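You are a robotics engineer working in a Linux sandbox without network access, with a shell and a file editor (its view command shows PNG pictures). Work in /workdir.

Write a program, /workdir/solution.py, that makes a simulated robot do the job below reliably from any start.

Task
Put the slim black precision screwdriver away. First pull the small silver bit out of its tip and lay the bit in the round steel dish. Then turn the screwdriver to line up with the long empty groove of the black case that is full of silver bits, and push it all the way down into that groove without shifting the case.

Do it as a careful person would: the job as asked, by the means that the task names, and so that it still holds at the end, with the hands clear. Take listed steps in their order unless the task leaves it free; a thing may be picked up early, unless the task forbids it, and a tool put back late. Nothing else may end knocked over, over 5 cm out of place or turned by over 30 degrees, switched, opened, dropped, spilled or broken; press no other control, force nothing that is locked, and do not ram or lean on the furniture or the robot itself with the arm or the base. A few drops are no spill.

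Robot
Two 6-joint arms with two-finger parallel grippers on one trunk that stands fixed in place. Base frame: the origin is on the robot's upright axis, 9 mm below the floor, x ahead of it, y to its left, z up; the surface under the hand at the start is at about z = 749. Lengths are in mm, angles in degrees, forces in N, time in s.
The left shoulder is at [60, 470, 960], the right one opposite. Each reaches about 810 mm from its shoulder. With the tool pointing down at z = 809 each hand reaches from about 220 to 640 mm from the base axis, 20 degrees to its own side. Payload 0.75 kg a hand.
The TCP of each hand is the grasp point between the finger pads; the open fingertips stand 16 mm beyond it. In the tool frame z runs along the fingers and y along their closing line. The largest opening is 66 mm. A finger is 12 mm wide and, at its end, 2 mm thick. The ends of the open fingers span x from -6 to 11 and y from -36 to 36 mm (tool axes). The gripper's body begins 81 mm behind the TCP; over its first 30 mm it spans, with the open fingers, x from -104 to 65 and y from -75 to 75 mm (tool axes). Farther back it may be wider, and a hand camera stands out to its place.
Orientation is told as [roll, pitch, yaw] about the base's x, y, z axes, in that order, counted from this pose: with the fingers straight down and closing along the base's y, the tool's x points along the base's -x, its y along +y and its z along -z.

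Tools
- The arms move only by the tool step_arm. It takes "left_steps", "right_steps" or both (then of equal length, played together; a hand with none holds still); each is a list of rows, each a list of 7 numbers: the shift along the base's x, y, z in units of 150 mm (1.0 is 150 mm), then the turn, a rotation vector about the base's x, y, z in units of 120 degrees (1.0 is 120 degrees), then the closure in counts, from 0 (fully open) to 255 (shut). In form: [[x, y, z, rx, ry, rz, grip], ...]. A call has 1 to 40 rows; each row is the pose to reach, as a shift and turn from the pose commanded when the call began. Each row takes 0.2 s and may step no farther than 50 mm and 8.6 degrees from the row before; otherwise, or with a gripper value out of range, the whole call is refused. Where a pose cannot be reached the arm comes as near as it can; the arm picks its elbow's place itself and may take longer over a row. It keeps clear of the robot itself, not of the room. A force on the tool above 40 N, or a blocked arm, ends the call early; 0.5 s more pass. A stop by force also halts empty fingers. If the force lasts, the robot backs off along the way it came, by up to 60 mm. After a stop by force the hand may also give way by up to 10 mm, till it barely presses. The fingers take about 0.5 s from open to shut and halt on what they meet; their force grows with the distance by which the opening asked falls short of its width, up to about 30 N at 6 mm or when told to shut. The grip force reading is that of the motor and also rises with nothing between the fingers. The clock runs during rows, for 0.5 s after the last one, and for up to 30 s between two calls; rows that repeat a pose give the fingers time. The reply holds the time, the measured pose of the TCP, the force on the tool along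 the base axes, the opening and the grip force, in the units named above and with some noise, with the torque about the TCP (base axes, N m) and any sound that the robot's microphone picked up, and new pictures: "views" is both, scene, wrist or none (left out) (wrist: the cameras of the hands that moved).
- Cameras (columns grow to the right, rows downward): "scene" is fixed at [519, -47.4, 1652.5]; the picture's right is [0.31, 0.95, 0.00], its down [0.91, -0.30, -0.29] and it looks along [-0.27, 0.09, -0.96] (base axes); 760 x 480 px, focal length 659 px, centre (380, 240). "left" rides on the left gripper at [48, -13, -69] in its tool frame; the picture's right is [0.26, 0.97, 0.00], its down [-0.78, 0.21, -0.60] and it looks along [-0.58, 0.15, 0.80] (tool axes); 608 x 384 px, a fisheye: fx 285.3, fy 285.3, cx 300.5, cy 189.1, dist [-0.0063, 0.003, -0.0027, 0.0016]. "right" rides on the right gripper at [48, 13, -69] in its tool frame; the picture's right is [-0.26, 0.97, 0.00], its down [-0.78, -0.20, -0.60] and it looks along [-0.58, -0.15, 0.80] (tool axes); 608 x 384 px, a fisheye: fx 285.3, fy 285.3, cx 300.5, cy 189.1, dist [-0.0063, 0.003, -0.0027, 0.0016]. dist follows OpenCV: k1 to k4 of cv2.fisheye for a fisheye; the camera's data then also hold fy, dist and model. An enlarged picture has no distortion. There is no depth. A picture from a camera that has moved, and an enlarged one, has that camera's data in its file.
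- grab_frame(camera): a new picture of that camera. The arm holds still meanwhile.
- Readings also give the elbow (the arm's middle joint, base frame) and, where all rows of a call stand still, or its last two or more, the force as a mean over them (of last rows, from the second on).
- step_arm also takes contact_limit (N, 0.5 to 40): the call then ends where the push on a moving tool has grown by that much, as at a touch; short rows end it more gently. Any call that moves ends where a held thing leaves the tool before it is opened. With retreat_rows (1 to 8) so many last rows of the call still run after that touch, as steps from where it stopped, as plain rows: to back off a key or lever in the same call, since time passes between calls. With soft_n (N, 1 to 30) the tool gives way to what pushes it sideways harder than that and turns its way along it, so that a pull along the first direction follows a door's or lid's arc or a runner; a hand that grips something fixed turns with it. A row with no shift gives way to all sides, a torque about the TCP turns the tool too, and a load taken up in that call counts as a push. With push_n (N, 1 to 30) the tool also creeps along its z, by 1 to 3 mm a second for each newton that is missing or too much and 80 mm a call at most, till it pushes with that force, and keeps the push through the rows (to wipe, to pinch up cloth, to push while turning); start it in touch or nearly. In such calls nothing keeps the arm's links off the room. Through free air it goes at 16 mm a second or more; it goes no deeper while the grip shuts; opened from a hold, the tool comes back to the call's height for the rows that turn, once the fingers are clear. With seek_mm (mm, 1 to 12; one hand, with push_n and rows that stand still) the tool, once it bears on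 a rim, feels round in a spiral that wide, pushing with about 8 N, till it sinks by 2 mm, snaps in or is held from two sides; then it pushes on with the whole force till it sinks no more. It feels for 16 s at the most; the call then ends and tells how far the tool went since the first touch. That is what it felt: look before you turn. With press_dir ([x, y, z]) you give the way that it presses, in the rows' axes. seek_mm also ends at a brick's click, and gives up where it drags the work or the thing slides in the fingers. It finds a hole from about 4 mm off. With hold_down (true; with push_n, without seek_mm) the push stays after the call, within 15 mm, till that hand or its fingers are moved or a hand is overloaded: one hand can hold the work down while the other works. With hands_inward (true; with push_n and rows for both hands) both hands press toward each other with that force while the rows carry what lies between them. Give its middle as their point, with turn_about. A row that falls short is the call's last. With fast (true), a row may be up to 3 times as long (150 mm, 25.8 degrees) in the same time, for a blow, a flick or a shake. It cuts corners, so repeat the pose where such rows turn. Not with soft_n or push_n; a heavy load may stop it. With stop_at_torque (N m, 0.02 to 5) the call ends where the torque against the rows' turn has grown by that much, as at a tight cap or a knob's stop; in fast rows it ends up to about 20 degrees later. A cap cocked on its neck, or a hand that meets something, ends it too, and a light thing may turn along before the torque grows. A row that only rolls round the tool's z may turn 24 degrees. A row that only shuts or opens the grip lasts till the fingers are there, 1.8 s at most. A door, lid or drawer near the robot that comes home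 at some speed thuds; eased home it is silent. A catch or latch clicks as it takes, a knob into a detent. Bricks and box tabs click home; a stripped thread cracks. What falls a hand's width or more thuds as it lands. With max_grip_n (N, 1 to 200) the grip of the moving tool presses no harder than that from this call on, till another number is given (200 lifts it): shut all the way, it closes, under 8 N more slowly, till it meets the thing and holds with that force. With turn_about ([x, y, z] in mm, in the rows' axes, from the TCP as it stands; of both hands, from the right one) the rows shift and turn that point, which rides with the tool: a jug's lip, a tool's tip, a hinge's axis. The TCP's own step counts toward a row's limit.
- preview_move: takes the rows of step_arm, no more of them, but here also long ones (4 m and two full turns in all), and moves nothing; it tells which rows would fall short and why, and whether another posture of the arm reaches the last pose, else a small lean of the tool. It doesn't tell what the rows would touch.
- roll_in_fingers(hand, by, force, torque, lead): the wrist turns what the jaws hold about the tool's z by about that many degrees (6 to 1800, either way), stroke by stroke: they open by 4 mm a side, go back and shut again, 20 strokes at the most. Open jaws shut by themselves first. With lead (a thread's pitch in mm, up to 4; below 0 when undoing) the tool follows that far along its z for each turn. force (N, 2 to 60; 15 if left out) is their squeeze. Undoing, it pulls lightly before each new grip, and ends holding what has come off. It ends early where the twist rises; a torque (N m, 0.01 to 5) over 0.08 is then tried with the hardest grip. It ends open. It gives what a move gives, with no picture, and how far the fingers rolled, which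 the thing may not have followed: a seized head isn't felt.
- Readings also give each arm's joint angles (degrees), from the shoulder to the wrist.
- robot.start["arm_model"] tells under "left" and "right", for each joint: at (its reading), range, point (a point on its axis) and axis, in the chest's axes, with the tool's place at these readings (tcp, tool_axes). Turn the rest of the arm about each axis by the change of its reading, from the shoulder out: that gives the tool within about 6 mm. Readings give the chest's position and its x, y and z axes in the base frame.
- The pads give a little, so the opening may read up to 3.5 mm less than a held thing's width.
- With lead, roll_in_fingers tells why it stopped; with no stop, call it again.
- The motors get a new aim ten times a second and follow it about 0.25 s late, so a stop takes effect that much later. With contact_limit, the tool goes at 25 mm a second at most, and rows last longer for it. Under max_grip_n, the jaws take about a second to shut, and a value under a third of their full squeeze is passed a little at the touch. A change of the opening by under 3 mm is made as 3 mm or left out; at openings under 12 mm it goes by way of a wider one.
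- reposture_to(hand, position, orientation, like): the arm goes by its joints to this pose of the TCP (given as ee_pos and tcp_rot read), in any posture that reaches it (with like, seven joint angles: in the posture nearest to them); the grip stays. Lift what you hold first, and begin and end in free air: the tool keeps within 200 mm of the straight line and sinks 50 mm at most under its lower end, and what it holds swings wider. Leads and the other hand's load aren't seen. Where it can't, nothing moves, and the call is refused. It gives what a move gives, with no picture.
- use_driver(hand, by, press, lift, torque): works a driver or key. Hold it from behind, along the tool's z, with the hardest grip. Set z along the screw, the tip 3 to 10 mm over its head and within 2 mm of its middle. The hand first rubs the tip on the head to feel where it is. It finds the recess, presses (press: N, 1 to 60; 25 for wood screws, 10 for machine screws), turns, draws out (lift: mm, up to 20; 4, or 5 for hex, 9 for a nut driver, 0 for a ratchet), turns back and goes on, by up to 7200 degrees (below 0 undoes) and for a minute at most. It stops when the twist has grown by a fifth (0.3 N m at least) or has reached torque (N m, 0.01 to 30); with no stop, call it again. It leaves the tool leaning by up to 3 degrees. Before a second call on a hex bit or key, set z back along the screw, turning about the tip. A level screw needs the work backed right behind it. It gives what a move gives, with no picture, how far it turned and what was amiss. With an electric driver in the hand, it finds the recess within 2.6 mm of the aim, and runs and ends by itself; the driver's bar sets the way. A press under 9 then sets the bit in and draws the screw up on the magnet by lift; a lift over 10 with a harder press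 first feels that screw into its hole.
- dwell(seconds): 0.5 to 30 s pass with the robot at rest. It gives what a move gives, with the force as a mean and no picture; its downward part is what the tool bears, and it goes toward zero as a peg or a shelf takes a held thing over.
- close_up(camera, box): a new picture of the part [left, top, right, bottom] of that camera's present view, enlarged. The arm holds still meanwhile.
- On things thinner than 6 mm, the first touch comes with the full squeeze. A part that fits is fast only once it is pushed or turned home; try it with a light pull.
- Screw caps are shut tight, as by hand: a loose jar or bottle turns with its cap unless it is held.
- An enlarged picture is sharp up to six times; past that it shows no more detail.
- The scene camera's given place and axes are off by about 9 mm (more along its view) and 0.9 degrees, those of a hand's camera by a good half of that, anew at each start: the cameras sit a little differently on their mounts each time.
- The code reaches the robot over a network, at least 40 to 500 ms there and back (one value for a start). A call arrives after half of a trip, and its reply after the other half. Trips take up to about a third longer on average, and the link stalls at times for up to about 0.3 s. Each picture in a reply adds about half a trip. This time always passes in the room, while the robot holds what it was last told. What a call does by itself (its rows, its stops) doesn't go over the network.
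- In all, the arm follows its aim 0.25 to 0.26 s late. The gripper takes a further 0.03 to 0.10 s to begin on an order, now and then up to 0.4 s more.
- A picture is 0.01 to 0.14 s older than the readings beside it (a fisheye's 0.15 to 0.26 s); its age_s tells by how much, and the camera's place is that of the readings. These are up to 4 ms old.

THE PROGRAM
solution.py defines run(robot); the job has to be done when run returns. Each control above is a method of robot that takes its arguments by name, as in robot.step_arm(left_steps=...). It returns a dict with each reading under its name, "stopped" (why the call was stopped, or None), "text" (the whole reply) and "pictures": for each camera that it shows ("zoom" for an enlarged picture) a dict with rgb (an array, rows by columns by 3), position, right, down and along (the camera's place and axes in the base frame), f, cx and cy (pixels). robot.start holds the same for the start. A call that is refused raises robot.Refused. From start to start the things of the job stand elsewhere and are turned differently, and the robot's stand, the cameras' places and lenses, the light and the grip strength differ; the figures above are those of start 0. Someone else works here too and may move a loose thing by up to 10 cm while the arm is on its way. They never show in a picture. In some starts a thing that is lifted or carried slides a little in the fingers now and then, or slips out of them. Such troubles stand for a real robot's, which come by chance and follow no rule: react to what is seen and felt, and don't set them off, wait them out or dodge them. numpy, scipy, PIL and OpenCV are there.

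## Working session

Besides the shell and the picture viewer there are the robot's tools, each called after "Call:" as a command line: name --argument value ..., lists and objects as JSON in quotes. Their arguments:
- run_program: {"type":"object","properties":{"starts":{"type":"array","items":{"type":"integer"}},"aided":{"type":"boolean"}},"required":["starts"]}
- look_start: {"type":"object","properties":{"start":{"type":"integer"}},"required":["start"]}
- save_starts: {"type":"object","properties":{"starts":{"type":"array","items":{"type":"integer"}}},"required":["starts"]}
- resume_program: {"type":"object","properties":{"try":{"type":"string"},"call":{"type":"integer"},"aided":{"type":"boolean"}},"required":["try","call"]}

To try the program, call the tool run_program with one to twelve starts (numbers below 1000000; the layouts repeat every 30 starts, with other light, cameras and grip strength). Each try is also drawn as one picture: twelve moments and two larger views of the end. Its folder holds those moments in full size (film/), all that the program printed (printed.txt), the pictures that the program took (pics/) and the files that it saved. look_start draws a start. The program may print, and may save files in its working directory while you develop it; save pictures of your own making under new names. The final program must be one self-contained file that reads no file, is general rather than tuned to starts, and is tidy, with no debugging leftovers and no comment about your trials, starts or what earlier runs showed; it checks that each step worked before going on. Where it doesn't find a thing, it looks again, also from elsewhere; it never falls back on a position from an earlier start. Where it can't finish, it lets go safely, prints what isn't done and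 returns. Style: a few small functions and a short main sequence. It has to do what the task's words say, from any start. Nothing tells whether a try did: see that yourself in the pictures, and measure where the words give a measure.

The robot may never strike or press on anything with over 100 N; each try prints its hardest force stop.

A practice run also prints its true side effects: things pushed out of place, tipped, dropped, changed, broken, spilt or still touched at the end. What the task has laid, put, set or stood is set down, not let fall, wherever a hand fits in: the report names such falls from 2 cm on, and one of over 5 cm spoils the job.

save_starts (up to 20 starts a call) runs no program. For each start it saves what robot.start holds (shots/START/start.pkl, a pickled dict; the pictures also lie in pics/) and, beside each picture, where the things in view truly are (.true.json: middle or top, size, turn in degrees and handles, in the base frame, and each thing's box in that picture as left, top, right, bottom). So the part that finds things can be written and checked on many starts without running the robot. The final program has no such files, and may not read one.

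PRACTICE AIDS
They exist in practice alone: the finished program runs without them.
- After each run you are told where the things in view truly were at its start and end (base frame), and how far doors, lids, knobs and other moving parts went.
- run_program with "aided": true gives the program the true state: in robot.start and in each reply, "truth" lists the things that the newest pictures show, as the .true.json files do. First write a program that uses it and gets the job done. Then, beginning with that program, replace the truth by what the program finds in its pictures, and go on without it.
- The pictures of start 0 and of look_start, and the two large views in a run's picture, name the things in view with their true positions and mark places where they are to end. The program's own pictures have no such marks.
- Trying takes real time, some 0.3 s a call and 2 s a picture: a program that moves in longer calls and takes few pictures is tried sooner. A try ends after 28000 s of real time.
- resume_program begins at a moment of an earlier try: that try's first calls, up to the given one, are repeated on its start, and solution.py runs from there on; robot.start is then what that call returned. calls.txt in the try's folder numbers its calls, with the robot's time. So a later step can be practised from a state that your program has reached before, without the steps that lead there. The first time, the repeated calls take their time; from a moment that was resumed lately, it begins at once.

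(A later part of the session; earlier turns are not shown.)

```bash
cd /workdir && ls && wc -l part*.py && cat part3.py
```

```text
an1.py
an2.py
an3.py
arm.py
base.py
bycase.pkl
chk.py
dev.py
dishrows.pkl
e1.py
e10.py
e11.py
e12.py
e13.py
e14.py
e15.py
e16.py
e2.py
e3.py
e4.py
e5.py
e6.py
e7.py
e8.py
e9.py
ed.py
f1.py
f2.py
final_v1.py
final_v2.py
final_v3.py
fr.py
hook1.py
hook2.py
hook3.py
hook4.py
hook5.py
kin.py
ld.py
lg.py
lk1.py
m1.py
m2.py
m3.py
mk.sh
mkfinal.sh
mont.py
nt.sh
o1.py
o2.py
o3.py
o4.py
o5.py
o6.py
o7.py
o8.py
ov.py
p1.py
part1.py
part1_old.py
part1_v3.py
part1_v4.py
part2.py
part2_v1.py
part2_v3.py
part2_v4.py
part3.py
part3_old.py
part3_v1.py
part3_v3.py
part3_v4.py
pics
refit.py
runs
see.py
sh2.py
sh3.py
shots
show.py
solution.py
start0
summ.py
t1.py
t10.py
t11.py
t12.py
t13.py
t14.py
t15.py
t16.py
t17.py
t18.py
t19.py
t2.py
t20.py
t21.py
t22.py
t23.py
t24.py
t25.py
t26.py
t27.py
t28.py
t29.py
t3.py
t30.py
t31.py
t32.py
t33.py
t34.py
t35.py
t36.py
t4.py
t5.py
t6.py
t7.py
t8.py
t9.py
v
wide.pkl
x1.py
   488 part1.py
   422 part1_old.py
   485 part1_v3.py
   488 part1_v4.py
   190 part2.py
   180 part2_v1.py
   183 part2_v3.py
   190 part2_v4.py
   621 part3.py
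   398 part3_old.py
   537 part3_v1.py
   547 part3_v3.py
   600 part3_v4.py
  5329 total


# ---------------------------------------------------------------- finding things

GOOD_FIT = .62
OVER_CASE = shift(-20, 0, 120) @ pitched(0)


class Job:
    """The cameras and hands, and what is known of the things."""

    def __init__(self, robot):
        self.scene, self.left, self.right = Camera(robot, 'scene'), Hand(robot, 'left'), Hand(robot, 'right')
        self.robot, self.hands = robot, (self.left, self.right)
        self.right.other, self.left.other = self.hands
        self.places = {}        # where each thing was last seen
        self.spot = None        # a bare place on the table to work over
        self.scene_case = None  # the case's pose for the scene camera
        self.bare_case = None   # that camera's picture of the case without the screwdriver
        self.hand_case = None   # the case's pose for the right hand over the groove
        self.pinch = PINCH      # where the left hand is to take the bit
        self.bit_last = None    # where the left hand last had the bit
        self.laid = False       # whether the screwdriver is taken to be in the groove


def picture(camera, thing, T=None, margin=0):
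    """The camera's whole view, or a close one of the thing at a pose."""
    view = camera.look(None if T is None else np.vstack(placed(T, thing.shape)), margin)
    if camera.held is not None and thing is not DRIVER:
        view.hidden |= view.cover(placed(camera.T @ camera.held, DRIVER.shape), 8)
    return view


def find(camera, thing, expected=()):
    """Searches a camera's whole view for the thing, then the places where it is expected; None if it is not there."""
    fits = [(None, .7)]
    for guess in [*candidates(picture(camera, thing), thing, camera.table), *expected]:
        view = picture(camera, thing, guess, 25)
        ray = guess[:3, 3] - view.pose[:3, 3]
        fits += [fit_thing(view, thing, moved(guess @ pose(rot('z', turn)), ray * rise / ray[2]), 12)
                 for turn in ((0,) if thing is DISH else (0, 180)) for rise in (0, -22, 22)]
        if best(fits)[1] > .82:
            break
    return best(fits)[0]


def track(hand, thing, seen, doubt):
    """Measures the thing again where it was seen."""
    view = picture(hand, thing, seen, 12 + doubt)
    T, quality = best(fit_thing(view, thing, moved(seen, rise * doubt * UP), doubt) for rise in (0, .6, -.6))
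    if quality < thing.least_fit:
        raise Trouble(f'the {thing.name} is no longer where the {hand.name} hand saw it')
    return T


def locate(job, thing):
    """Roughly where the thing lies: as last seen, else by the scene camera, else by the hands' cameras."""
    if thing.name not in job.places:
        park(*job.hands)
        T = find(job.scene, thing)
        for hand in job.hands:
            for side in (250, 50):
                if T is None:
                    hand.move(shift(320, -side * hand.sign, hand.table + 150) @ pitched(0), 45)
                    T = find(hand, thing)
            park(hand)
        if T is None:
            raise Trouble(f'the {thing.name} is nowhere to be seen')
        job.places[thing.name] = T
    return job.places[thing.name]


def sight(job, hand, thing, viewpoint):
    """Finds the thing with the hand's camera, from a viewpoint in the thing's frame or from others near it."""
    expected = level(locate(job, thing), hand.table + thing.origin)
    for aside, rise in ((0, 0), (-50, 30), (50, 70)):
        goal = hand.within_reach(moved(expected @ viewpoint @ shift(y=aside), rise * UP))
        hand.settle(goal, 10, 25 if hand.loaded else 45)
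        T = find(hand, thing, [expected])
        if T is not None:
            job.places[thing.name] = T
            return T
    del job.places[thing.name]
    raise Trouble(f'the {hand.name} hand does not see the {thing.name}')


def case_from_above(job):
    """The scene camera's picture of the case and the table around it, placed in the case's frame."""
    view = picture(job.scene, CASE, job.scene_case, 110)
    T, quality = best(fit_case(view, job.scene_case, (by, by, .01, .01, .01, by / 2)) for by in (2, 6, 20))
    if quality < GOOD_FIT:
        job.scene_case = next(T for T in (find(job.scene, CASE), job.scene_case) if T is not None)
        raise Trouble('the scene camera does not see the case where it was')
    job.scene_case, view.pose = T, inv(T) @ view.pose
    return view


def approach(hand, thing, seen, stations):
    """Goes through poses given in the thing's frame and measures the thing anew at each."""
    for station in stations:
        before, goal = hand.T, seen @ station
        hand.settle(shift(max(hand.cramp(goal), 0)) @ goal, 1 + apart(station, stations[-1]) / 15)
        seen = track(hand, thing, seen, min(2 + apart(hand.T, before) / 8, 15))
    return seen


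# ---------------------------------------------------------------- handling the screwdriver

def easiest(choices):
    """Of choices that each end with a cost, the cheapest without its cost."""
    return min(choices, key=lambda choice: choice[-1])[:-1]


def rise(hand):
    """Brings the hand up clear of everything on the table."""
    missing = hand.table + 90 - hand.T[2, 3]
    if missing > 25:
        hand.move(hand.within_reach(moved(hand.T, missing * UP)))


def park(*hands):
    """Takes hands aside; with a load they stay over the table."""
    for hand in hands:
        x, y, height = (340, 330, 100) if hand.loaded else (250, 510, 200)
        goal = shift(x, -y * hand.sign, hand.table + height) @ pitched(25 if hand.held is not None else 0)
        if apart(goal, hand.T) > 40:
            rise(hand)
            hand.move(goal, 25 if hand.loaded else 45)


def grasp(pitch, roll=0, turn=0, along=-8):
    """The fingertips' pose on the screwdriver, in its frame."""
    depth = DRIVER_RADIUS - 5 * np.sin(np.radians(abs(pitch) + abs(roll)))
    return pose(rot('xz', [roll, turn]), (along, 0, 0)) @ shift(z=-depth) @ pitched(pitch)


HOLD = grasp(25)
PINCH = shift(SOCKET + 4.5, 0, -4.5) @ pitched(-48)
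MOUTH = shift(GROOVE_X, 0, CASE_HEIGHT + DRIVER_RADIUS) @ pose(rot('z', 90)) @ shift(-1.5, 1, 4.5)


def near_hold(hand):
    hold = inv(hand.held)
    return 9 < hand.gap < 14 and apart(hold, HOLD) < 14 and norm(turn_between(hold, HOLD)) < 14


def holds_well(hand):
    """Measures how the screwdriver sits in the hand; against black only its cap shows."""
    view = picture(hand, DRIVER, hand.T @ hand.held, 15)
    slid, (cap_fit,) = fit(view, hand.T @ hand.held, [cap_edge(view)], (8, .3, .1, .01, .01, .01))
    T, quality = fit_driver(view, slid, (4, .8, 2, 1, 4, 1))
    note('held q', cap_fit, quality, hand.gap, (inv(slid) @ hand.T)[:3, 3], (inv(T) @ hand.T)[:3, 3], turn_between(pitched(25), inv(T) @ hand.T))
    if quality > .8 or cap_fit > .55:
        hand.held = inv(hand.T) @ (T if quality > .8 else slid)
    return max(quality, cap_fit) > .5 and near_hold(hand)


def hold_out(job):
    """Brings the screwdriver over the bare spot, where it shows well; tells whether it sits well in the hand."""
    right = job.right
    right.settle(pose(rot('z', 75), (*job.spot[:2], right.table + 75)) @ inv(right.held), 3)
    return holds_well(right)


def lift_driver(hand, hold):
    hand.grip(0)
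    if not 5.5 < hand.gap < 14:
        hand.grip(hand.gap + 8)
        raise Trouble(f'the {hand.name} hand missed the screwdriver')
    hand.held = inv(hold)
    hand.move(moved(hand.T, 45 * UP))


def pick_up(job, hand, hold):
    park(hand.other)
    hand.grip(66)
    seen = sight(job, hand, DRIVER, pose(rot('z', heading(hold @ pitched(0)))) @ shift(-75, 0, 115) @ pitched(8))
    if hand.strain(seen @ hold) > 35:
        raise Trouble(f'the {hand.name} hand cannot reach the screwdriver')
    del job.places[DRIVER.name]
    hand.grip(26)
    seen = approach(hand, DRIVER, seen, [hold @ shift(z=-distance) for distance in (65, 25)])
    hand.touch_down(seen @ hold, 6, 18)
    note('at grasp', (inv(seen) @ hand.T)[:3, 3], 'want', hold[:3, 3], hand.force)
    hand.table = hand.T[2, 3] - 2
    lift_driver(hand, hold)


def put_down(job, hand):
    """Sets the screwdriver down on the bare spot, turned to suit this hand and the right one."""
    park(hand.other)
    middle = (*job.spot[:2], hand.table + DRIVER_RADIUS)
    driver = min((pose(rot('z', turn), middle) for turn in (20, 40, 0, 60, -20, 80)),
                 key=lambda T: hand.strain(T @ inv(hand.held)) + job.right.strain(T @ HOLD @ shift(z=-25)))
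    place = hand.within_reach(driver @ inv(hand.held))
    hand.move(moved(place, max(50, (hand.T - place)[2, 3]) * UP))
    hand.touch_down(place, 18, 30)
    job.places[DRIVER.name], hand.held = hand.T @ hand.held, None
    hand.grip(26)
    park(hand)


def clear_of_case(T, gap=21):
    """Whether the fingers fit at this pose in the case's frame."""
    tips, roots = (np.vstack(fingers(gap, [section])) for section in FINGER_END)
    points = apply(T, np.linspace(tips, roots, 16))
    return np.all(points[..., 2] > relief(points) - 2.5)


def nudge(hand, start, end):
    """Pushes with shut fingertips from one pose to another, in short moves that each correct the one before."""
    hand.grip(0)
    hand.settle(moved(start, 25 * UP), 3)
    path = np.linspace(start, end, int(apart(start, end) / 7) + 1)
    for T in (moved(start, 16 * UP), moved(start, 8 * UP), *path, moved(path[-2], 25 * UP)):
        hand.move(T, 5)
        note('   nudge', (hand.T - T)[:3, 3], hand.force)
        if hand.pressing:
            raise Trouble(f'the {hand.name} hand has come down on something')


def leeway(T, ways):
    """How far, up to 9 mm, the fingers may stray in each of these ways and still be clear of the case."""
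    def clear(by):
        return all(clear_of_case(moved(T, np.multiply(by, way))) for way in ways)

    return max(takewhile(clear, (0, 3, 5, 7, 9)), default=0)


def holds_by_case(driver):
    """The fingertips' poses, in the case's frame, that get round the screwdriver, each with how awkward it is."""
    for pitch, roll, turn, along in product((0, 15, -15), (0, 20, -20), (0, 180), range(-48, 52, 4)):
        hold = level(driver, apply(driver, rot('z', turn) @ (along, 0, 0))[2]) @ grasp(pitch, roll, turn, along)
        room = leeway(hold, list(product((-1, 1), (-1, 1), (0,))))
        if room:
            yield hold, abs(along) + abs(roll) + abs(pitch) / 2 + hold[2, 3] + inv(hold)[0, 3] / 10 - 7.5 * room


def pushes_by_case(driver):
    """Where lengthwise pushes on the screwdriver start and end, 5 mm off the wall, each with how awkward it is."""
    middle, axis = driver[:3, 3], level(driver, 0)[:3, 0]
    outward = np.cross(UP, axis) * np.copysign(1, np.cross(UP, axis) @ middle)
    for way, lean in product((axis, -axis), (0, 12, -12, 24)):
        across = pose(rot('z', (heading(driver) % 180) - 90), middle - 3 * UP) @ pitched(lean)
        path = [moved(across, -distance * way) for distance in range(76, 9, -2)]
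        aside = 1 + sum(not all(clear_of_case(moved(T, by * outward), 0) for T in path) for by in range(-4, 8))
        yield moved(path[0], aside * outward), moved(path[-1], aside * outward), abs(lean) + 10 * aside - way @ middle


def push_past_corner(job, case, driver):
    """Pushes the screwdriver along the wall till one end stands out beyond the case."""
    hand, start, end = easiest((hand, start, end, cost + 2 * (hand.strain(case @ start) + hand.strain(case @ end)))
                               for start, end, cost in pushes_by_case(driver) for hand in reversed(job.hands))
    note('push', hand.name, start[:3, 3], end[:3, 3], turn_between(pitched(0), start))
    hand.grip(50)
    case = sight(job, hand, CASE, OVER_CASE)
    for height in (60, 30):
        with suppress(Trouble):
            case = approach(hand, CASE, case, [moved(start, height * UP + .3 * (end - start)[:3, 3])])
    nudge(hand, case @ start, case @ end)


def pick_up_by_case(job, hand, hold, driver):
    """Goes by the case's outline, of which a screwdriver on top of it is a part."""
    thing = CASE._replace(shape=CASE.shape + placed(driver, DRIVER.shape)) if relief(driver[:3, 3]) else CASE
    hand.grip(50)
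    sight(job, hand, thing, OVER_CASE)
    case = sight(job, hand, thing, pose(hold[:3, :3]) @ shift(30, 0, -125))
    hand.grip(21)
    for distance in (70, 35):
        with suppress(Trouble):
            case = approach(hand, thing, case, [hold @ shift(z=-distance)])
    hand.touch_down(case @ hold, 9, leeway(hold, [-UP]) + 3, must_touch=False)
    lift_driver(hand, inv(driver) @ hold)


def free_driver(job):
    """If the screwdriver has fallen on the case or against it, brings it to the bare spot."""
    park(*job.hands)
    driver = driver_by_case(job.bare_case, case_from_above(job))
    note('by case', None if driver is None else (driver[:3, 3], round(heading(driver)), driver[2, 0].round(2)))
    truth(job.robot, 'scene')
    if driver is None or all(clear_of_case(level(driver, DRIVER_RADIUS) @ shift(x, y) @ HOLD)
                             for x in (-50, 0, 50) for y in (-8, 8)):
        return
    if abs(driver[0, 3] - GROOVE_X) < 8 and abs(driver[1, 3]) < 20 and abs(driver[0, 0]) < .15:
        job.laid = True
        raise Trouble('the screwdriver has fallen into the groove')
    case = level(job.scene_case, job.right.table)
    holds = [(hand, hold, cost + 3 * hand.strain(case @ hold))
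             for hold, cost in holds_by_case(driver) for hand in reversed(job.hands)]
    if not holds:
        if driver[2, 3] < DRIVER_RADIUS + 1:
            push_past_corner(job, case, driver)
        raise Trouble('the screwdriver lay too close to the case to be gripped')
    hand, hold = easiest(holds)
    note('rescue hold', hand.name, (inv(driver) @ hold)[:3, 3], turn_between(pitched(0), inv(level(driver, 0)) @ hold))
    pick_up_by_case(job, hand, hold, driver)
    put_down(job, hand)


def take_driver(job):
    """Gets the screwdriver into the right hand; if that cannot grip it well, it is moved to the bare spot first."""
    right = job.right
    for hand in job.hands:
        if hand.held is not None:
            if hand is right and near_hold(hand) and hold_out(job):
                return
            put_down(job, hand)
    if DRIVER.name not in job.places:
        free_driver(job)
    driver = level(locate(job, DRIVER), right.table)
    if right.strain(driver @ HOLD) > 8:
        holds = [(grasp(pitch, roll, turn), abs(roll) + turn / 10)
                 for pitch, roll, turn in product((25, 35, 5, -15), (0, 18, -18), (0, 180))]
        hand, hold = easiest((hand, T, cost + hand.strain(driver @ T)) for T, cost in holds for hand in job.hands)
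        note('handover', hand.name, turn_between(pitched(0), hold))
        pick_up(job, hand, hold)
        put_down(job, hand)
    pick_up(job, right, HOLD)
    if not hold_out(job):
        raise Trouble('the screwdriver sits badly in the fingers')


def survey_groove(job, hold):
    """Measures the case with the right arm posed as for laying the screwdriver in."""
    case = sight(job, job.right, CASE, MOUTH @ shift(-53, -25, 82) @ hold)
    stations = [MOUTH @ shift(*offset) @ hold for offset in ((-33, -14, 45), (-13, -5, 25))]
    job.hand_case = approach(job.right, CASE, case, stations)


def carry_to_groove(job):
    """Lines the screwdriver up with the groove and carries it there lengthwise, just higher than the case's bits."""
    right, hold, mouth = job.right, inv(job.right.held), job.hand_case @ MOUTH
    along = (inv(mouth) @ right.T @ right.held)[0, 3]
    right.move(right.within_reach(mouth @ shift(along, 0, 19) @ hold))
    right.settle(mouth @ shift(-13, 0, 17) @ hold, 3)
    truth(job.robot, 'right', inv(mouth) @ right.T @ right.held)
    try:
        job.hand_case = track(right, CASE, job.hand_case, 7)
    except Trouble:
        note('resurvey')
        survey_groove(job, hold)
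    job.hand_case = job.places[CASE.name] = approach(right, CASE, job.hand_case, [MOUTH @ shift(z=9) @ hold])


# ---------------------------------------------------------------- handling the bit

def face_tip(job):
    """Brings the left hand before the screwdriver's tip and returns the screwdriver's pose as that hand sees it."""
    left, right = job.hands
    driver = right.T @ right.held
    if not left.loaded:
        left.grip(18)
    if apart(left.T, driver @ PINCH) > 150:
        left.move(moved(driver @ PINCH @ shift(z=-90), 60 * UP), 45)
    left.settle(driver @ PINCH @ shift(z=-80), 3)
    view = picture(left, FRONT, driver, 40)
    seen, quality = best(fit_thing(view, FRONT, driver @ shift(x, y), 15) for x in (0, -20, 20) for y in (0, -20, 20))
    if quality < GOOD_FIT:
        raise Trouble('the left hand does not see the tip of the screwdriver')
    return seen


def over_dish(job):
    """Brings the left hand over the dish; returns the pose of its fingertips on the dish's floor."""
    left, right = job.hands
    dish = locate(job, DISH)
    too_near = 170 - norm((dish - right.T)[:2, 3])
    if too_near > 10:
        right.move(moved(right.T, too_near * rot('z', 75) @ (-1, 0, 0)))
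    x, y, _ = dish[:3, 3] - left.shoulder
    floor = pose(rot('z', np.degrees(np.arctan2(y, x)) + 120), DISH_FLOOR * UP) @ pitched(-30)
    dish = sight(job, left, DISH, floor @ shift(-12, 0, -60))
    dish = approach(left, DISH, dish, [floor @ shift(z=-42)])
    left.table = dish[2, 3]
    return dish @ floor


def look_for_bit(hand, place, reach, on_wood=True):
    return lying_bit(hand.look(np.array([place]), reach + 15), place, reach, on_wood)


def bit_in_dish(job, floor):
    for backed in ((-25, 0, -60), (-20, 30, -80)):
        job.left.move(floor @ shift(*backed))
        dish = track(job.left, DISH, level(floor, floor[2, 3] - DISH_FLOOR), 10)
        if look_for_bit(job.left, apply(dish, (DISH_FLOOR + 2) * UP), 35, on_wood=False) is not None:
            return True
    return False


def search_table(job):
    """Looks for the bit around where the left hand lost it, facing the dish to see under its rim."""
    left, dish = job.left, locate(job, DISH)
    park(job.right)
    for offset in ((0, 0), (0, -70), (70, 0), (-70, 0), (0, 70), (90, -90), (-90, -90), (90, 90), (-90, 90)):
        place = np.append(job.bit_last[:2, 3] + offset, left.table + 2)
        x, y, _ = dish[:3, 3] - place
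        facing = pose(rot('z', np.clip(np.degrees(np.arctan2(y, x)), -80, 80)), place)
        left.settle(left.within_reach(facing @ shift(0, 0, 110) @ pitched(0)), 10, 45)
        bit = look_for_bit(left, place, 65)
        if bit is not None:
            return bit


def bit_grasp(job, bit):
    """The fingertips' pose on the table: along the bit, or askew where the dish or the arm demands it."""
    def cost(T):
        at_rim = apply(T, [(-9, 25, -30), (-9, -25, -30), (-9, 0, -30), (11, 25, -30), (11, -25, -30), (22, 0, -30)])
        room = norm((at_rim - locate(job, DISH)[:3, 3])[:, :2], axis=1).min() - DISH_RADIUS
        return job.left.strain(T) + max(8 - room, 0) + 25 * (T[:3, 1] @ bit[:3, 0]) ** 2 + 5 * abs(T[2, 0])

    return min((level(bit, job.left.table) @ pose(rot('z', turn)) @ pitched(pitch)
                for turn in range(0, 360, 15) for pitch in (0, 15)),
               key=lambda T: cost(T) + norm(turn_between(job.left.T, T)) / 40)


def pick_up_bit(job, bit):
    """A first touch short of the bit gives the table's height, and with that the bit's exact place."""
    left = job.left
    left.grip(24)
    for height, short, doubt in ((45, 20, 18), (24, 0, 6)):
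        left.settle(moved(bit_grasp(job, bit), height * UP), 2)
        bit = look_for_bit(left, level(bit, left.table + 2)[:3, 3], 25)
        if bit is None:
            raise Trouble('the left hand lost sight of the bit')
        left.touch_down(bit_grasp(job, bit) @ shift(short), doubt, doubt + 15)
        left.table = left.T[2, 3]
        truth(left.robot, 'left')
    left.grip(14)
    left.grip(0)
    if not left.loaded or left.gap > 5:
        left.grip(24)
        raise Trouble('the left hand missed the bit')
    left.move(moved(left.T, 55 * UP) @ shift(15))


# ---------------------------------------------------------------- the steps

def measure_fingers(job):
    """Each hand looks at its fingertips against the table, at several places if they do not show well."""
    park(*job.hands)
    for hand in job.hands:
        results = []
        for x, side in ((310, 370), (310, 60), (330, 280), (300, 150)):
            hand.move(shift(x, -side * hand.sign, hand.table + 85) @ pitched(0), 45)
            results.append(hand.find_fingertips())
            note('tips', hand.name, results[-1][0][:3, 3], results[-1][1])
            if best(results)[1] > .85:
                break
        park(hand)
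        if best(results)[1] < GOOD_FIT:
            raise Trouble(f'the {hand.name} hand does not make out its fingertips')
        hand.tip = best(results)[0]


def look_around(job):
    """The scene camera's place is less sure than a hand's, so it is shifted till the two agree on the case."""
    by_hand = sight(job, job.right, CASE, OVER_CASE)
    survey_groove(job, HOLD)
    job.places.clear()
    error = (by_hand - locate(job, CASE))[:3, 3] * (1, 1, 0)
    job.scene.offset += error
    job.places[CASE.name] = moved(job.places[CASE.name], error)
    driver, job.scene_case, _ = (locate(job, thing) for thing in (DRIVER, CASE, DISH))
    job.bare_case = case_from_above(job)
    job.spot = bare_spot(job.scene.look(), job.scene.table, driver)
    note('scene error', error, 'spot', job.spot)


def pull_bit(job):
    """Done when the bit is held clear of the socket, or the socket is seen empty."""
    take_driver(job)
    left, pinch = job.left, job.pinch
    seen = approach(left, FRONT, face_tip(job), [pinch @ shift(z=-40)])
    if job.bit_last is not None and (left.loaded or socket_empty(picture(left, FRONT, seen, 12), seen)):
        return
    seen = approach(left, FRONT, seen, [pinch @ shift(z=-18), pinch])
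    if apart(seen @ pinch, left.T) > 1.5:
        seen = approach(left, FRONT, seen, [pinch])
    note('at pinch', (inv(seen) @ left.T)[:3, 3], 'want', pinch[:3, 3])
    job.bit_last, left.table = left.T, seen[2, 3] - 75
    left.grip(0)
    note('pinched', left.gap)
    on_socket = left.gap > 5
    if on_socket:
        left.grip(18)
    left.move(moved(left.T, 28 * seen[:3, 0]), 3, touching=True)
    seen = track(left, FRONT, seen, 6)
    note('pulled', left.gap, (inv(seen) @ left.T)[:3, 3])
    held_clear = left.loaded and apart(seen @ pinch, left.T) > 15
    if not held_clear and not socket_empty(picture(left, FRONT, seen, 12), seen):
        job.pinch = shift(2 if on_socket else -1) @ PINCH
        left.grip(18)
        left.move(left.T @ shift(z=-80))
        raise Trouble('the bit did not come out')


def lay_bit(job):
    """Done when the bit is seen in the dish, or has left the fingers inside it and lies nowhere around."""
    left = job.left
    if not left.loaded:
        left.grip(18)
        floor = over_dish(job)
        if bit_in_dish(job, floor):
            return
        bit = search_table(job)
        if bit is None and apart(job.bit_last, floor) < 60:
            return
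        if bit is None:
            raise Trouble('the bit is neither in the dish nor on the table')
        pick_up_bit(job, bit)
    floor = over_dish(job)
    left.touch_down(floor, 12, 24)
    note('in dish', left.gap, (left.T - floor)[:3, 3])
    job.bit_last = left.T
    left.grip(14)
    if not bit_in_dish(job, floor):
        raise Trouble('the bit is not seen in the dish')


def lay_driver(job):
    """The fingers do not fit into the groove, so they let go at its mouth, just clear of the case."""
    right = job.right
    park(job.left)
    take_driver(job)
    carry_to_groove(job)
    truth(job.robot, 'right', inv(job.hand_case @ MOUTH) @ right.T @ right.held)
    if not holds_well(right):
        raise Trouble('the screwdriver has shifted in the fingers')
    right.settle(job.hand_case @ MOUTH @ inv(right.held), 1, 4)
    truth(job.robot, 'right', inv(job.hand_case @ MOUTH) @ right.T @ right.held)
    right.held, job.laid = None, True
    right.grip(17)
    truth(job.robot, 'right')
    rise(right)


def stow_driver(job):
    """Pushes on the screwdriver with both fingertips; their height tells whether it is all the way down."""
    if not job.laid:
        lay_driver(job)
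    right = job.right
    right.grip(50)
    case, groove = sight(job, right, CASE, OVER_CASE), shift(GROOVE_X, 0, CASE_HEIGHT)
    push = groove @ pitched(min((0, 10, 20), key=lambda lean: right.strain(case @ groove @ pitched(lean)) + lean))
    note('lean', turn_between(pitched(0), push), right.stretch(case @ push))
    case = approach(right, CASE, case, [shift(z=height) @ push for height in (45, 22)])
    right.touch_down(case @ push, 15, 21)
    touched = right.T
    note('felt', (inv(case) @ right.T)[:3, 3], right.force)
    truth(job.robot, 'right')
    if not -5 < (inv(case) @ touched - push)[2, 3] < 10.5:
        job.laid = False
        raise Trouble('the screwdriver is not in the groove')
    right.move(right.lowered(touched, 13), 4, touching=True)
    stands_out = (inv(case) @ right.T - push)[2, 3]
    note('pushed', (inv(case) @ right.T)[:3, 3], right.force)
    right.move(right.lowered(touched, -4), 4, touching=True)
    truth(job.robot, 'right')
    if stands_out > 3.5:
        right.move(case @ shift(z=25) @ push)
        for end in (-1, 1):
            nudge(right, *(case @ shift(y=end * along, z=3.5) @ push for along in (85, 56)))
        raise Trouble('an end of the screwdriver lay on the rim')


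# ---------------------------------------------------------------- the main sequence

def recover(job):
    """After a step went wrong: notes what has left the hands and lifts them clear."""
    reply = job.robot.dwell(seconds=1)
    for hand in job.hands:
        hand.read(reply)
        if hand is job.left and hand.closure == 255 and hand.held is None:
            job.bit_last = hand.T
        if hand.closure == 255 and not hand.loaded:
            hand.held = None
            hand.grip(4)
        with suppress(Trouble):
            rise(hand)


def persist(step, job, tries):
    """Repeats a step till it works; tells whether it did."""
    for _ in range(tries):
        try:
            step(job)
            return True
        except (Trouble, job.robot.Refused, ValueError, cv2.error) as trouble:
            print(f'{step.__name__}: {trouble}')
            recover(job)
    return False


def clear_hands(job):
    """Sets down whatever the hands still hold and takes them aside."""
    for hand in reversed(job.hands):
        with suppress(Trouble, job.robot.Refused):
            if hand.held is not None:
                put_down(job, hand)
            elif hand.loaded:
                place = shift(job.spot[0], job.spot[1] + 40, hand.table) @ pitched(0)
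                hand.move(moved(place, 70 * UP))
                hand.touch_down(place, 18, 30)
                hand.grip(14)
            park(hand)


def run(robot):
    job = Job(robot)
    steps = [(measure_fingers, 3, 'measure the fingertips'), (look_around, 3, 'find the things'),
             (pull_bit, 16, 'pull the bit out'), (lay_bit, 10, 'lay the bit in the dish'),
             (stow_driver, 20, 'push the screwdriver into the groove')]
    while steps and persist(steps[0][0], job, steps[0][1]):
        note('== done', steps[0][0].__name__)
        steps.pop(0)
    clear_hands(job)
    if steps:
        print('Not done: ' + '; '.join(words for _, _, words in steps))
```

```bash
cd /workdir && cat part2.py && cat mk.sh mkfinal.sh hook5.py hook4.py nt.sh
```

```text
# ---------------------------------------------------------------- cameras and arms

class Camera:
    """`table` is the table's height for this camera, rough till it is measured; `offset` corrects its place."""

    def __init__(self, robot, name):
        self.robot, self.name, self.table, self.held = robot, name, 740., None
        self.wide, self.offset = View(robot.start['pictures'][name]), np.zeros(3)

    def look(self, points=None, margin=0):
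        """A new picture: the whole view, or enlarged around the points with a margin in mm."""
        if points is None:
            reply = self.robot.grab_frame(camera=self.name)
        else:
            uv, size = self.wide.project(points - self.offset), np.array(self.wide.light.shape[::-1])
            margin *= self.wide.scale(points.mean(0))
            border = np.array([60 * self.wide.fisheye, 0])
            low = np.clip(uv.min(0) - margin, border, size - border - 40)
            high = np.clip(uv.max(0) + margin, low + 40, size - border)
            reply = self.robot.close_up(camera=self.name, box=[int(x) for x in (*low, *high)])
        view = View(next(iter(reply['pictures'].values())))
        view.pose = moved(view.pose, self.offset)
        return view


class Hand(Camera):
    """An arm. `T` is the pose of the middle between its fingertips, `held` that of the screwdriver from there."""

    PLAY = np.array([.14, .95, .38, .1, .16, .14])    # how far friction lets each joint trail its command
    NOTICE = np.array([.04, .06, .07, .15, .12, .15])  # the least change of a joint that is worth a command
    BULK = [(0, 0, -200), (48, 0, -69), (-42, 0, -95), (0, 67, -95), (0, -67, -95)]  # wrist, camera and gripper

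    def __init__(self, robot, side):
        super().__init__(robot, side)
        self.sign = 1 if side == 'right' else -1
        self.shoulder = np.array([60., -470. * self.sign, 960.])
        self.tip, self.closure, self.other = shift(z=16), 0, None
        self.read(robot.start)
        self.mount = inv(self.tcp) @ self.wide.pose
        self.aim, self.way, self.play = self.q, np.zeros(6), self.PLAY

    @property
    def T(self):
        return self.tcp @ self.tip

    @property
    def loaded(self):
        return self.closure == 255 and self.gap > .8

    @property
    def pressing(self):
        return self.force[2] > 13

    def read(self, reply):
        self.tcp = pose(rot('xyz', reply[self.name + '_tcp_rot']) @ DOWN, reply[self.name + '_ee_pos'])
        self.q, self.gap = self.joints(self.tcp), reply[self.name + '_finger_gap']
        self.force = np.array(reply[self.name + '_wrist_force'])

    def forward(self, q):
        upper = rot('ZY', [self.sign * q[0], q[1]])
        lower = upper @ rot('y', q[2])
        R = lower @ rot('ZYZ', [self.sign * q[3], q[4], self.sign * q[5]])
        return pose(R, self.shoulder + upper @ (60, 0, 300) + 300 * lower[:, 2] + 200 * R[:, 2])

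    def joints(self, tcp):
        wrist = apply(tcp, (0, 0, -200)) - self.shoulder
        upper, kink = np.hypot(60, 300), np.arctan2(60, 300)
        bend = np.arccos(np.clip((wrist @ wrist - upper ** 2 - 300 ** 2) / (600 * upper), -1, 1))
        lean = np.arctan2(norm(wrist[:2]), wrist[2]) - np.arctan2(300 * np.sin(bend), upper + 300 * np.cos(bend))
        swing = np.arctan2(wrist[1], wrist[0])
        lower = Rotation.from_euler('ZY', [swing, lean + bend])
        a, b, c = (lower.inv() * Rotation.from_matrix(tcp[:3, :3])).as_euler('ZYZ')
        return np.degrees([self.sign * swing, lean - kink, bend + kink, self.sign * a, b, self.sign * c])

    def stretch(self, T):
        """How far the wrist is from the shoulder with the fingertips at this pose."""
        return norm(apply(T @ inv(self.tip), (0, 0, -200)) - self.shoulder)

    def cramp(self, T):
        """How much too near the trunk the hand is at this pose."""
        return 200 - apply(T @ inv(self.tip), self.BULK)[:, 0].min()

    def strain(self, T):
        """How far a pose lies outside what the arm reaches with ease."""
        q = self.joints(T @ inv(self.tip))
        wrist = max(20 - q[4], abs(q[3]) - 140, abs(q[5]) - 150, 0)
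        return max(self.stretch(T) - 560, 0) + 2 * max(self.cramp(T) + 12, 0) + 5 * wrist

    def within_reach(self, T):
        """The pose, shifted till the arm is neither stretched straight nor too near the trunk."""
        for _ in range(3):
            inward = self.shoulder - apply(T @ inv(self.tip), (0, 0, -200))
            T = moved(T, inward * max(1 - 575 / norm(inward), 0))
            T = shift(max(self.cramp(T), 0)) @ T
        return T

    def command(self, aims, **options):
        """Sends joint angles as rows, with more rows between those that lie far apart; tells why it ended early."""
        path, last = [], self.aim
        for aim in aims:
            A, B = self.forward(last), self.forward(aim)
            count = int(max(apart(A, B) / 45, norm(turn_between(A, B)) / 8)) + 1
            path += list(np.linspace(last, aim, count + 1)[1:])
            last = aim
        for first in range(0, len(path), 40):
            A, part = self.forward(self.aim), path[first:first + 40]
            rows = [[*((B - A)[:3, 3] / 150), *(turn_between(A, B) / 120), self.closure]
                    for B in map(self.forward, part)]
            reply = self.robot.step_arm(**{self.name + '_steps': rows}, **options)
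            self.read(reply)
            self.other.read(reply)
            self.aim = self.q if reply['stopped'] else part[-1]
            if reply['stopped']:
                return reply['stopped']

    def move(self, goal, step=25., touching=False):
        """Goes straight to the goal, leading each joint by its play, and learns from where it ends up."""
        if self.stretch(goal) > 600:
            raise Trouble(f'the {self.name} hand does not reach far enough')
        ahead = self.joints(goal @ inv(self.tip)) - self.q
        if abs(ahead[3] + ahead[5]) > 120:
            halfway = self.forward(self.q + ahead / 2) @ self.tip
            self.move(pose(halfway[:3, :3], (self.T + goal)[:3, 3] / 2), step)
        start, way, at, aims = self.T, np.zeros(6), self.q, []
        turn, travel = turn_between(start, goal), (goal - start)[:3, 3]
        count = int(max(norm(travel) / step, norm(turn) / 5)) + 1
        for share in np.arange(1, count + 1) / count:
            q = self.joints(pose(turned(share * turn) @ start[:3, :3], start[:3, 3] + share * travel) @ inv(self.tip))
            worth = abs(q - at) > self.NOTICE
            way, at = np.where(worth, np.sign(q - at), way), np.where(worth, q, at)
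            aims.append(at + way * self.play)
        stopped = self.command(aims + aims[-1:] * 2)
        if stopped:
            raise Trouble(f'the {self.name} arm was stopped: {stopped}')
        if not touching:
            miss = (at - self.q) * abs(way)
            miss *= np.where(abs(miss) > .3, 1, .6)
            turned_back = (way * self.way < 0) & (norm(travel) < 30) & (norm(turn) < 5)
            play = np.clip(self.play + .5 * turned_back * way * miss, .5 * self.PLAY, 1.5 * self.PLAY)
            self.aim, self.play = self.aim - miss + way * (play - self.play), play
        self.way = np.where(way != 0, way, self.way)

    def settle(self, goal, within=1.2, step=25.):
        """Repeats a move till the hand is there or rests on something."""
        for _ in range(8):
            self.move(goal, step)
            if max(apart(goal, self.T), norm(turn_between(self.T, goal))) < within or self.pressing:
                break
        if apart(goal, self.T) > within + 8:
            raise Trouble(f'the {self.name} hand does not get to its place')

    def lowered(self, T, depth):
        """A pose farther down and a little toward the shoulder: so the soft arm presses without dragging."""
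        inward = (self.shoulder - T[:3, 3]) * (1, 1, 0)
        return moved(T, depth * (.45 * inward / norm(inward) - UP))

    def touch_down(self, goal, above, below, must_touch=True):
        """Goes down in small steps, from so far above the goal to so far below, till something holds the hand back."""
        self.settle(self.lowered(goal, -above), 1 + above / 10)
        for depth in np.arange(3 - above, below + 1, 3):
            before = self.T[2, 3]
            self.move(self.lowered(goal, depth), 8, touching=True)
            note('   down', depth, self.T[2, 3] - before, self.T[2, 3] - goal[2, 3] + depth, self.force)
            lag = self.T[2, 3] - goal[2, 3] + depth
            if before - self.T[2, 3] < 1 and lag > (4 if self.force[2] > 2 else 9):
                return
        if must_touch:
            raise Trouble(f'the {self.name} hand felt nothing under it')

    def grip(self, gap):
        """Sets the opening with the arm at ease; 0 shuts the fingers with their full force."""
        self.closure = round(255 * (1 - gap / 66))
        self.command([self.q] * 6)

    def look(self, points=None, margin=0):
        self.wide.pose = self.tcp @ self.mount
        view = super().look(points, margin)
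        view.hidden |= view.cover(placed(self.T, fingers(self.gap, WHOLE_FINGER)), 4)
        return view

    def find_fingertips(self):
        """Where the open fingers are from the TCP, by the hand's own camera, and how well that fits."""
        ends, roots = fingers(self.gap, FINGER_END), fingers(self.gap, FINGER_ROOT)
        self.wide.pose = self.tcp @ self.mount
        view = super().look(np.vstack(placed(self.T, ends)), 16)
        part = Part(ends, without_glints(view.light, 5), .03, lambda T: view.cover(placed(T, roots), 2))
        T, shares = fit(view, self.T, [part], (8, 8, 8, .4, .4, .4))
        return inv(self.tcp) @ T, shares[0]
cat part1.py part2.py part3.py dev.py $1 > solution.py && python3 -c "import solution"
cat part1.py part2.py part3.py | grep -vE '^\s*(note|truth)\(' > solution.py && python3 -c "import solution" && wc -l solution.py
# practice only: one forced drop on the way to the groove
_move, _carry, _st = Hand.move, carry_to_groove, dict(left=1, leg=None)
def _m(self, goal, *a, **k):
    if _st['leg'] is not None:
        _st['leg'] -= 1
        if _st['leg'] < 0:
            _st['leg'] = None; f = _st['f']
            _move(self, pose(turned(f * turn_between(self.T, goal)) @ self.T[:3, :3], (self.T * (1 - f) + goal * f)[:3, 3]))
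            truth(self.robot, 'right')
            self.grip(self.gap + 5); self.grip(0)
            raise Trouble('forced drop %s %.2f' % (_st['l'], f))
    return _move(self, goal, *a, **k)
Hand.move = _m
def carry_to_groove(job):
    if _st['left']:
        rng = np.random.default_rng(int(abs(job.spot[0] * 7 + job.right.T[0, 3] * 10)))
        _st.update(left=0, leg=int(rng.uniform() < .85), f=rng.uniform(.2, 1)); _st['l'] = _st['leg']
    try: _carry(job)
    finally: _st['leg'] = None
_persist = persist
def persist(step, job, tries): return _persist(step, job, min(tries, 7))
# practice only: the first laying lets the screwdriver go beside the case's near wall
_lay, _grip, _todo = lay_driver, Hand.grip, [1]
def _g(self, gap):
    if gap == 17 and _todo:
        _todo.pop()
        side = (self.T @ inv(HOLD))[:3, 1] * (1, 1, 0)
        self.settle(moved(self.T, (24 + self.T[0, 3] * 7 % 3) * side / norm(side)))
        _grip(self, 17)
        raise Trouble('forced drop by the wall')
    _grip(self, gap)
Hand.grip = _g
def lay_driver(job):
    try: _lay(job)
    except Trouble as t:
        if 'forced' in str(t): job.laid = False
        raise
_persist = persist
def persist(step, job, tries): return _persist(step, job, min(tries, 8))
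# sh nt.sh RUN from to : notes between two calls, best fit of each picture only
python3 - "$@" <<'P'
import sys,re
run,a,b=sys.argv[1].replace('_','_start'),int(sys.argv[2]),int(sys.argv[3])
import pickle
D=pickle.load(open(f'/workdir/runs/{run}/log.pkl','rb')); out=[]; 
for l in open(f'/workdir/runs/{run}/notes.txt'):
    l=re.sub(r' +',' ',l.strip()).replace('[ ','[').replace(' ]',']')
    m=re.match(r'#(\d+) \w+ d\d+ q(\S+)',l)
    if m:
        if not a<=D['pics'][int(m[1])]['call']<=b: continue
        if out and out[-1][0]==m[1]:
            if float(m[2])>out[-1][1]: out[-1]=(m[1],float(m[2]),l)
        else: out.append((m[1],float(m[2]),l))
    m=re.match(r'\[(\d+)\]',l)
    if m and a<=int(m[1])<=b and ' down ' not in l and 'STOPPED' not in l: out.append((0,0,l))
for o in out: print(o[2][:125])
P
```

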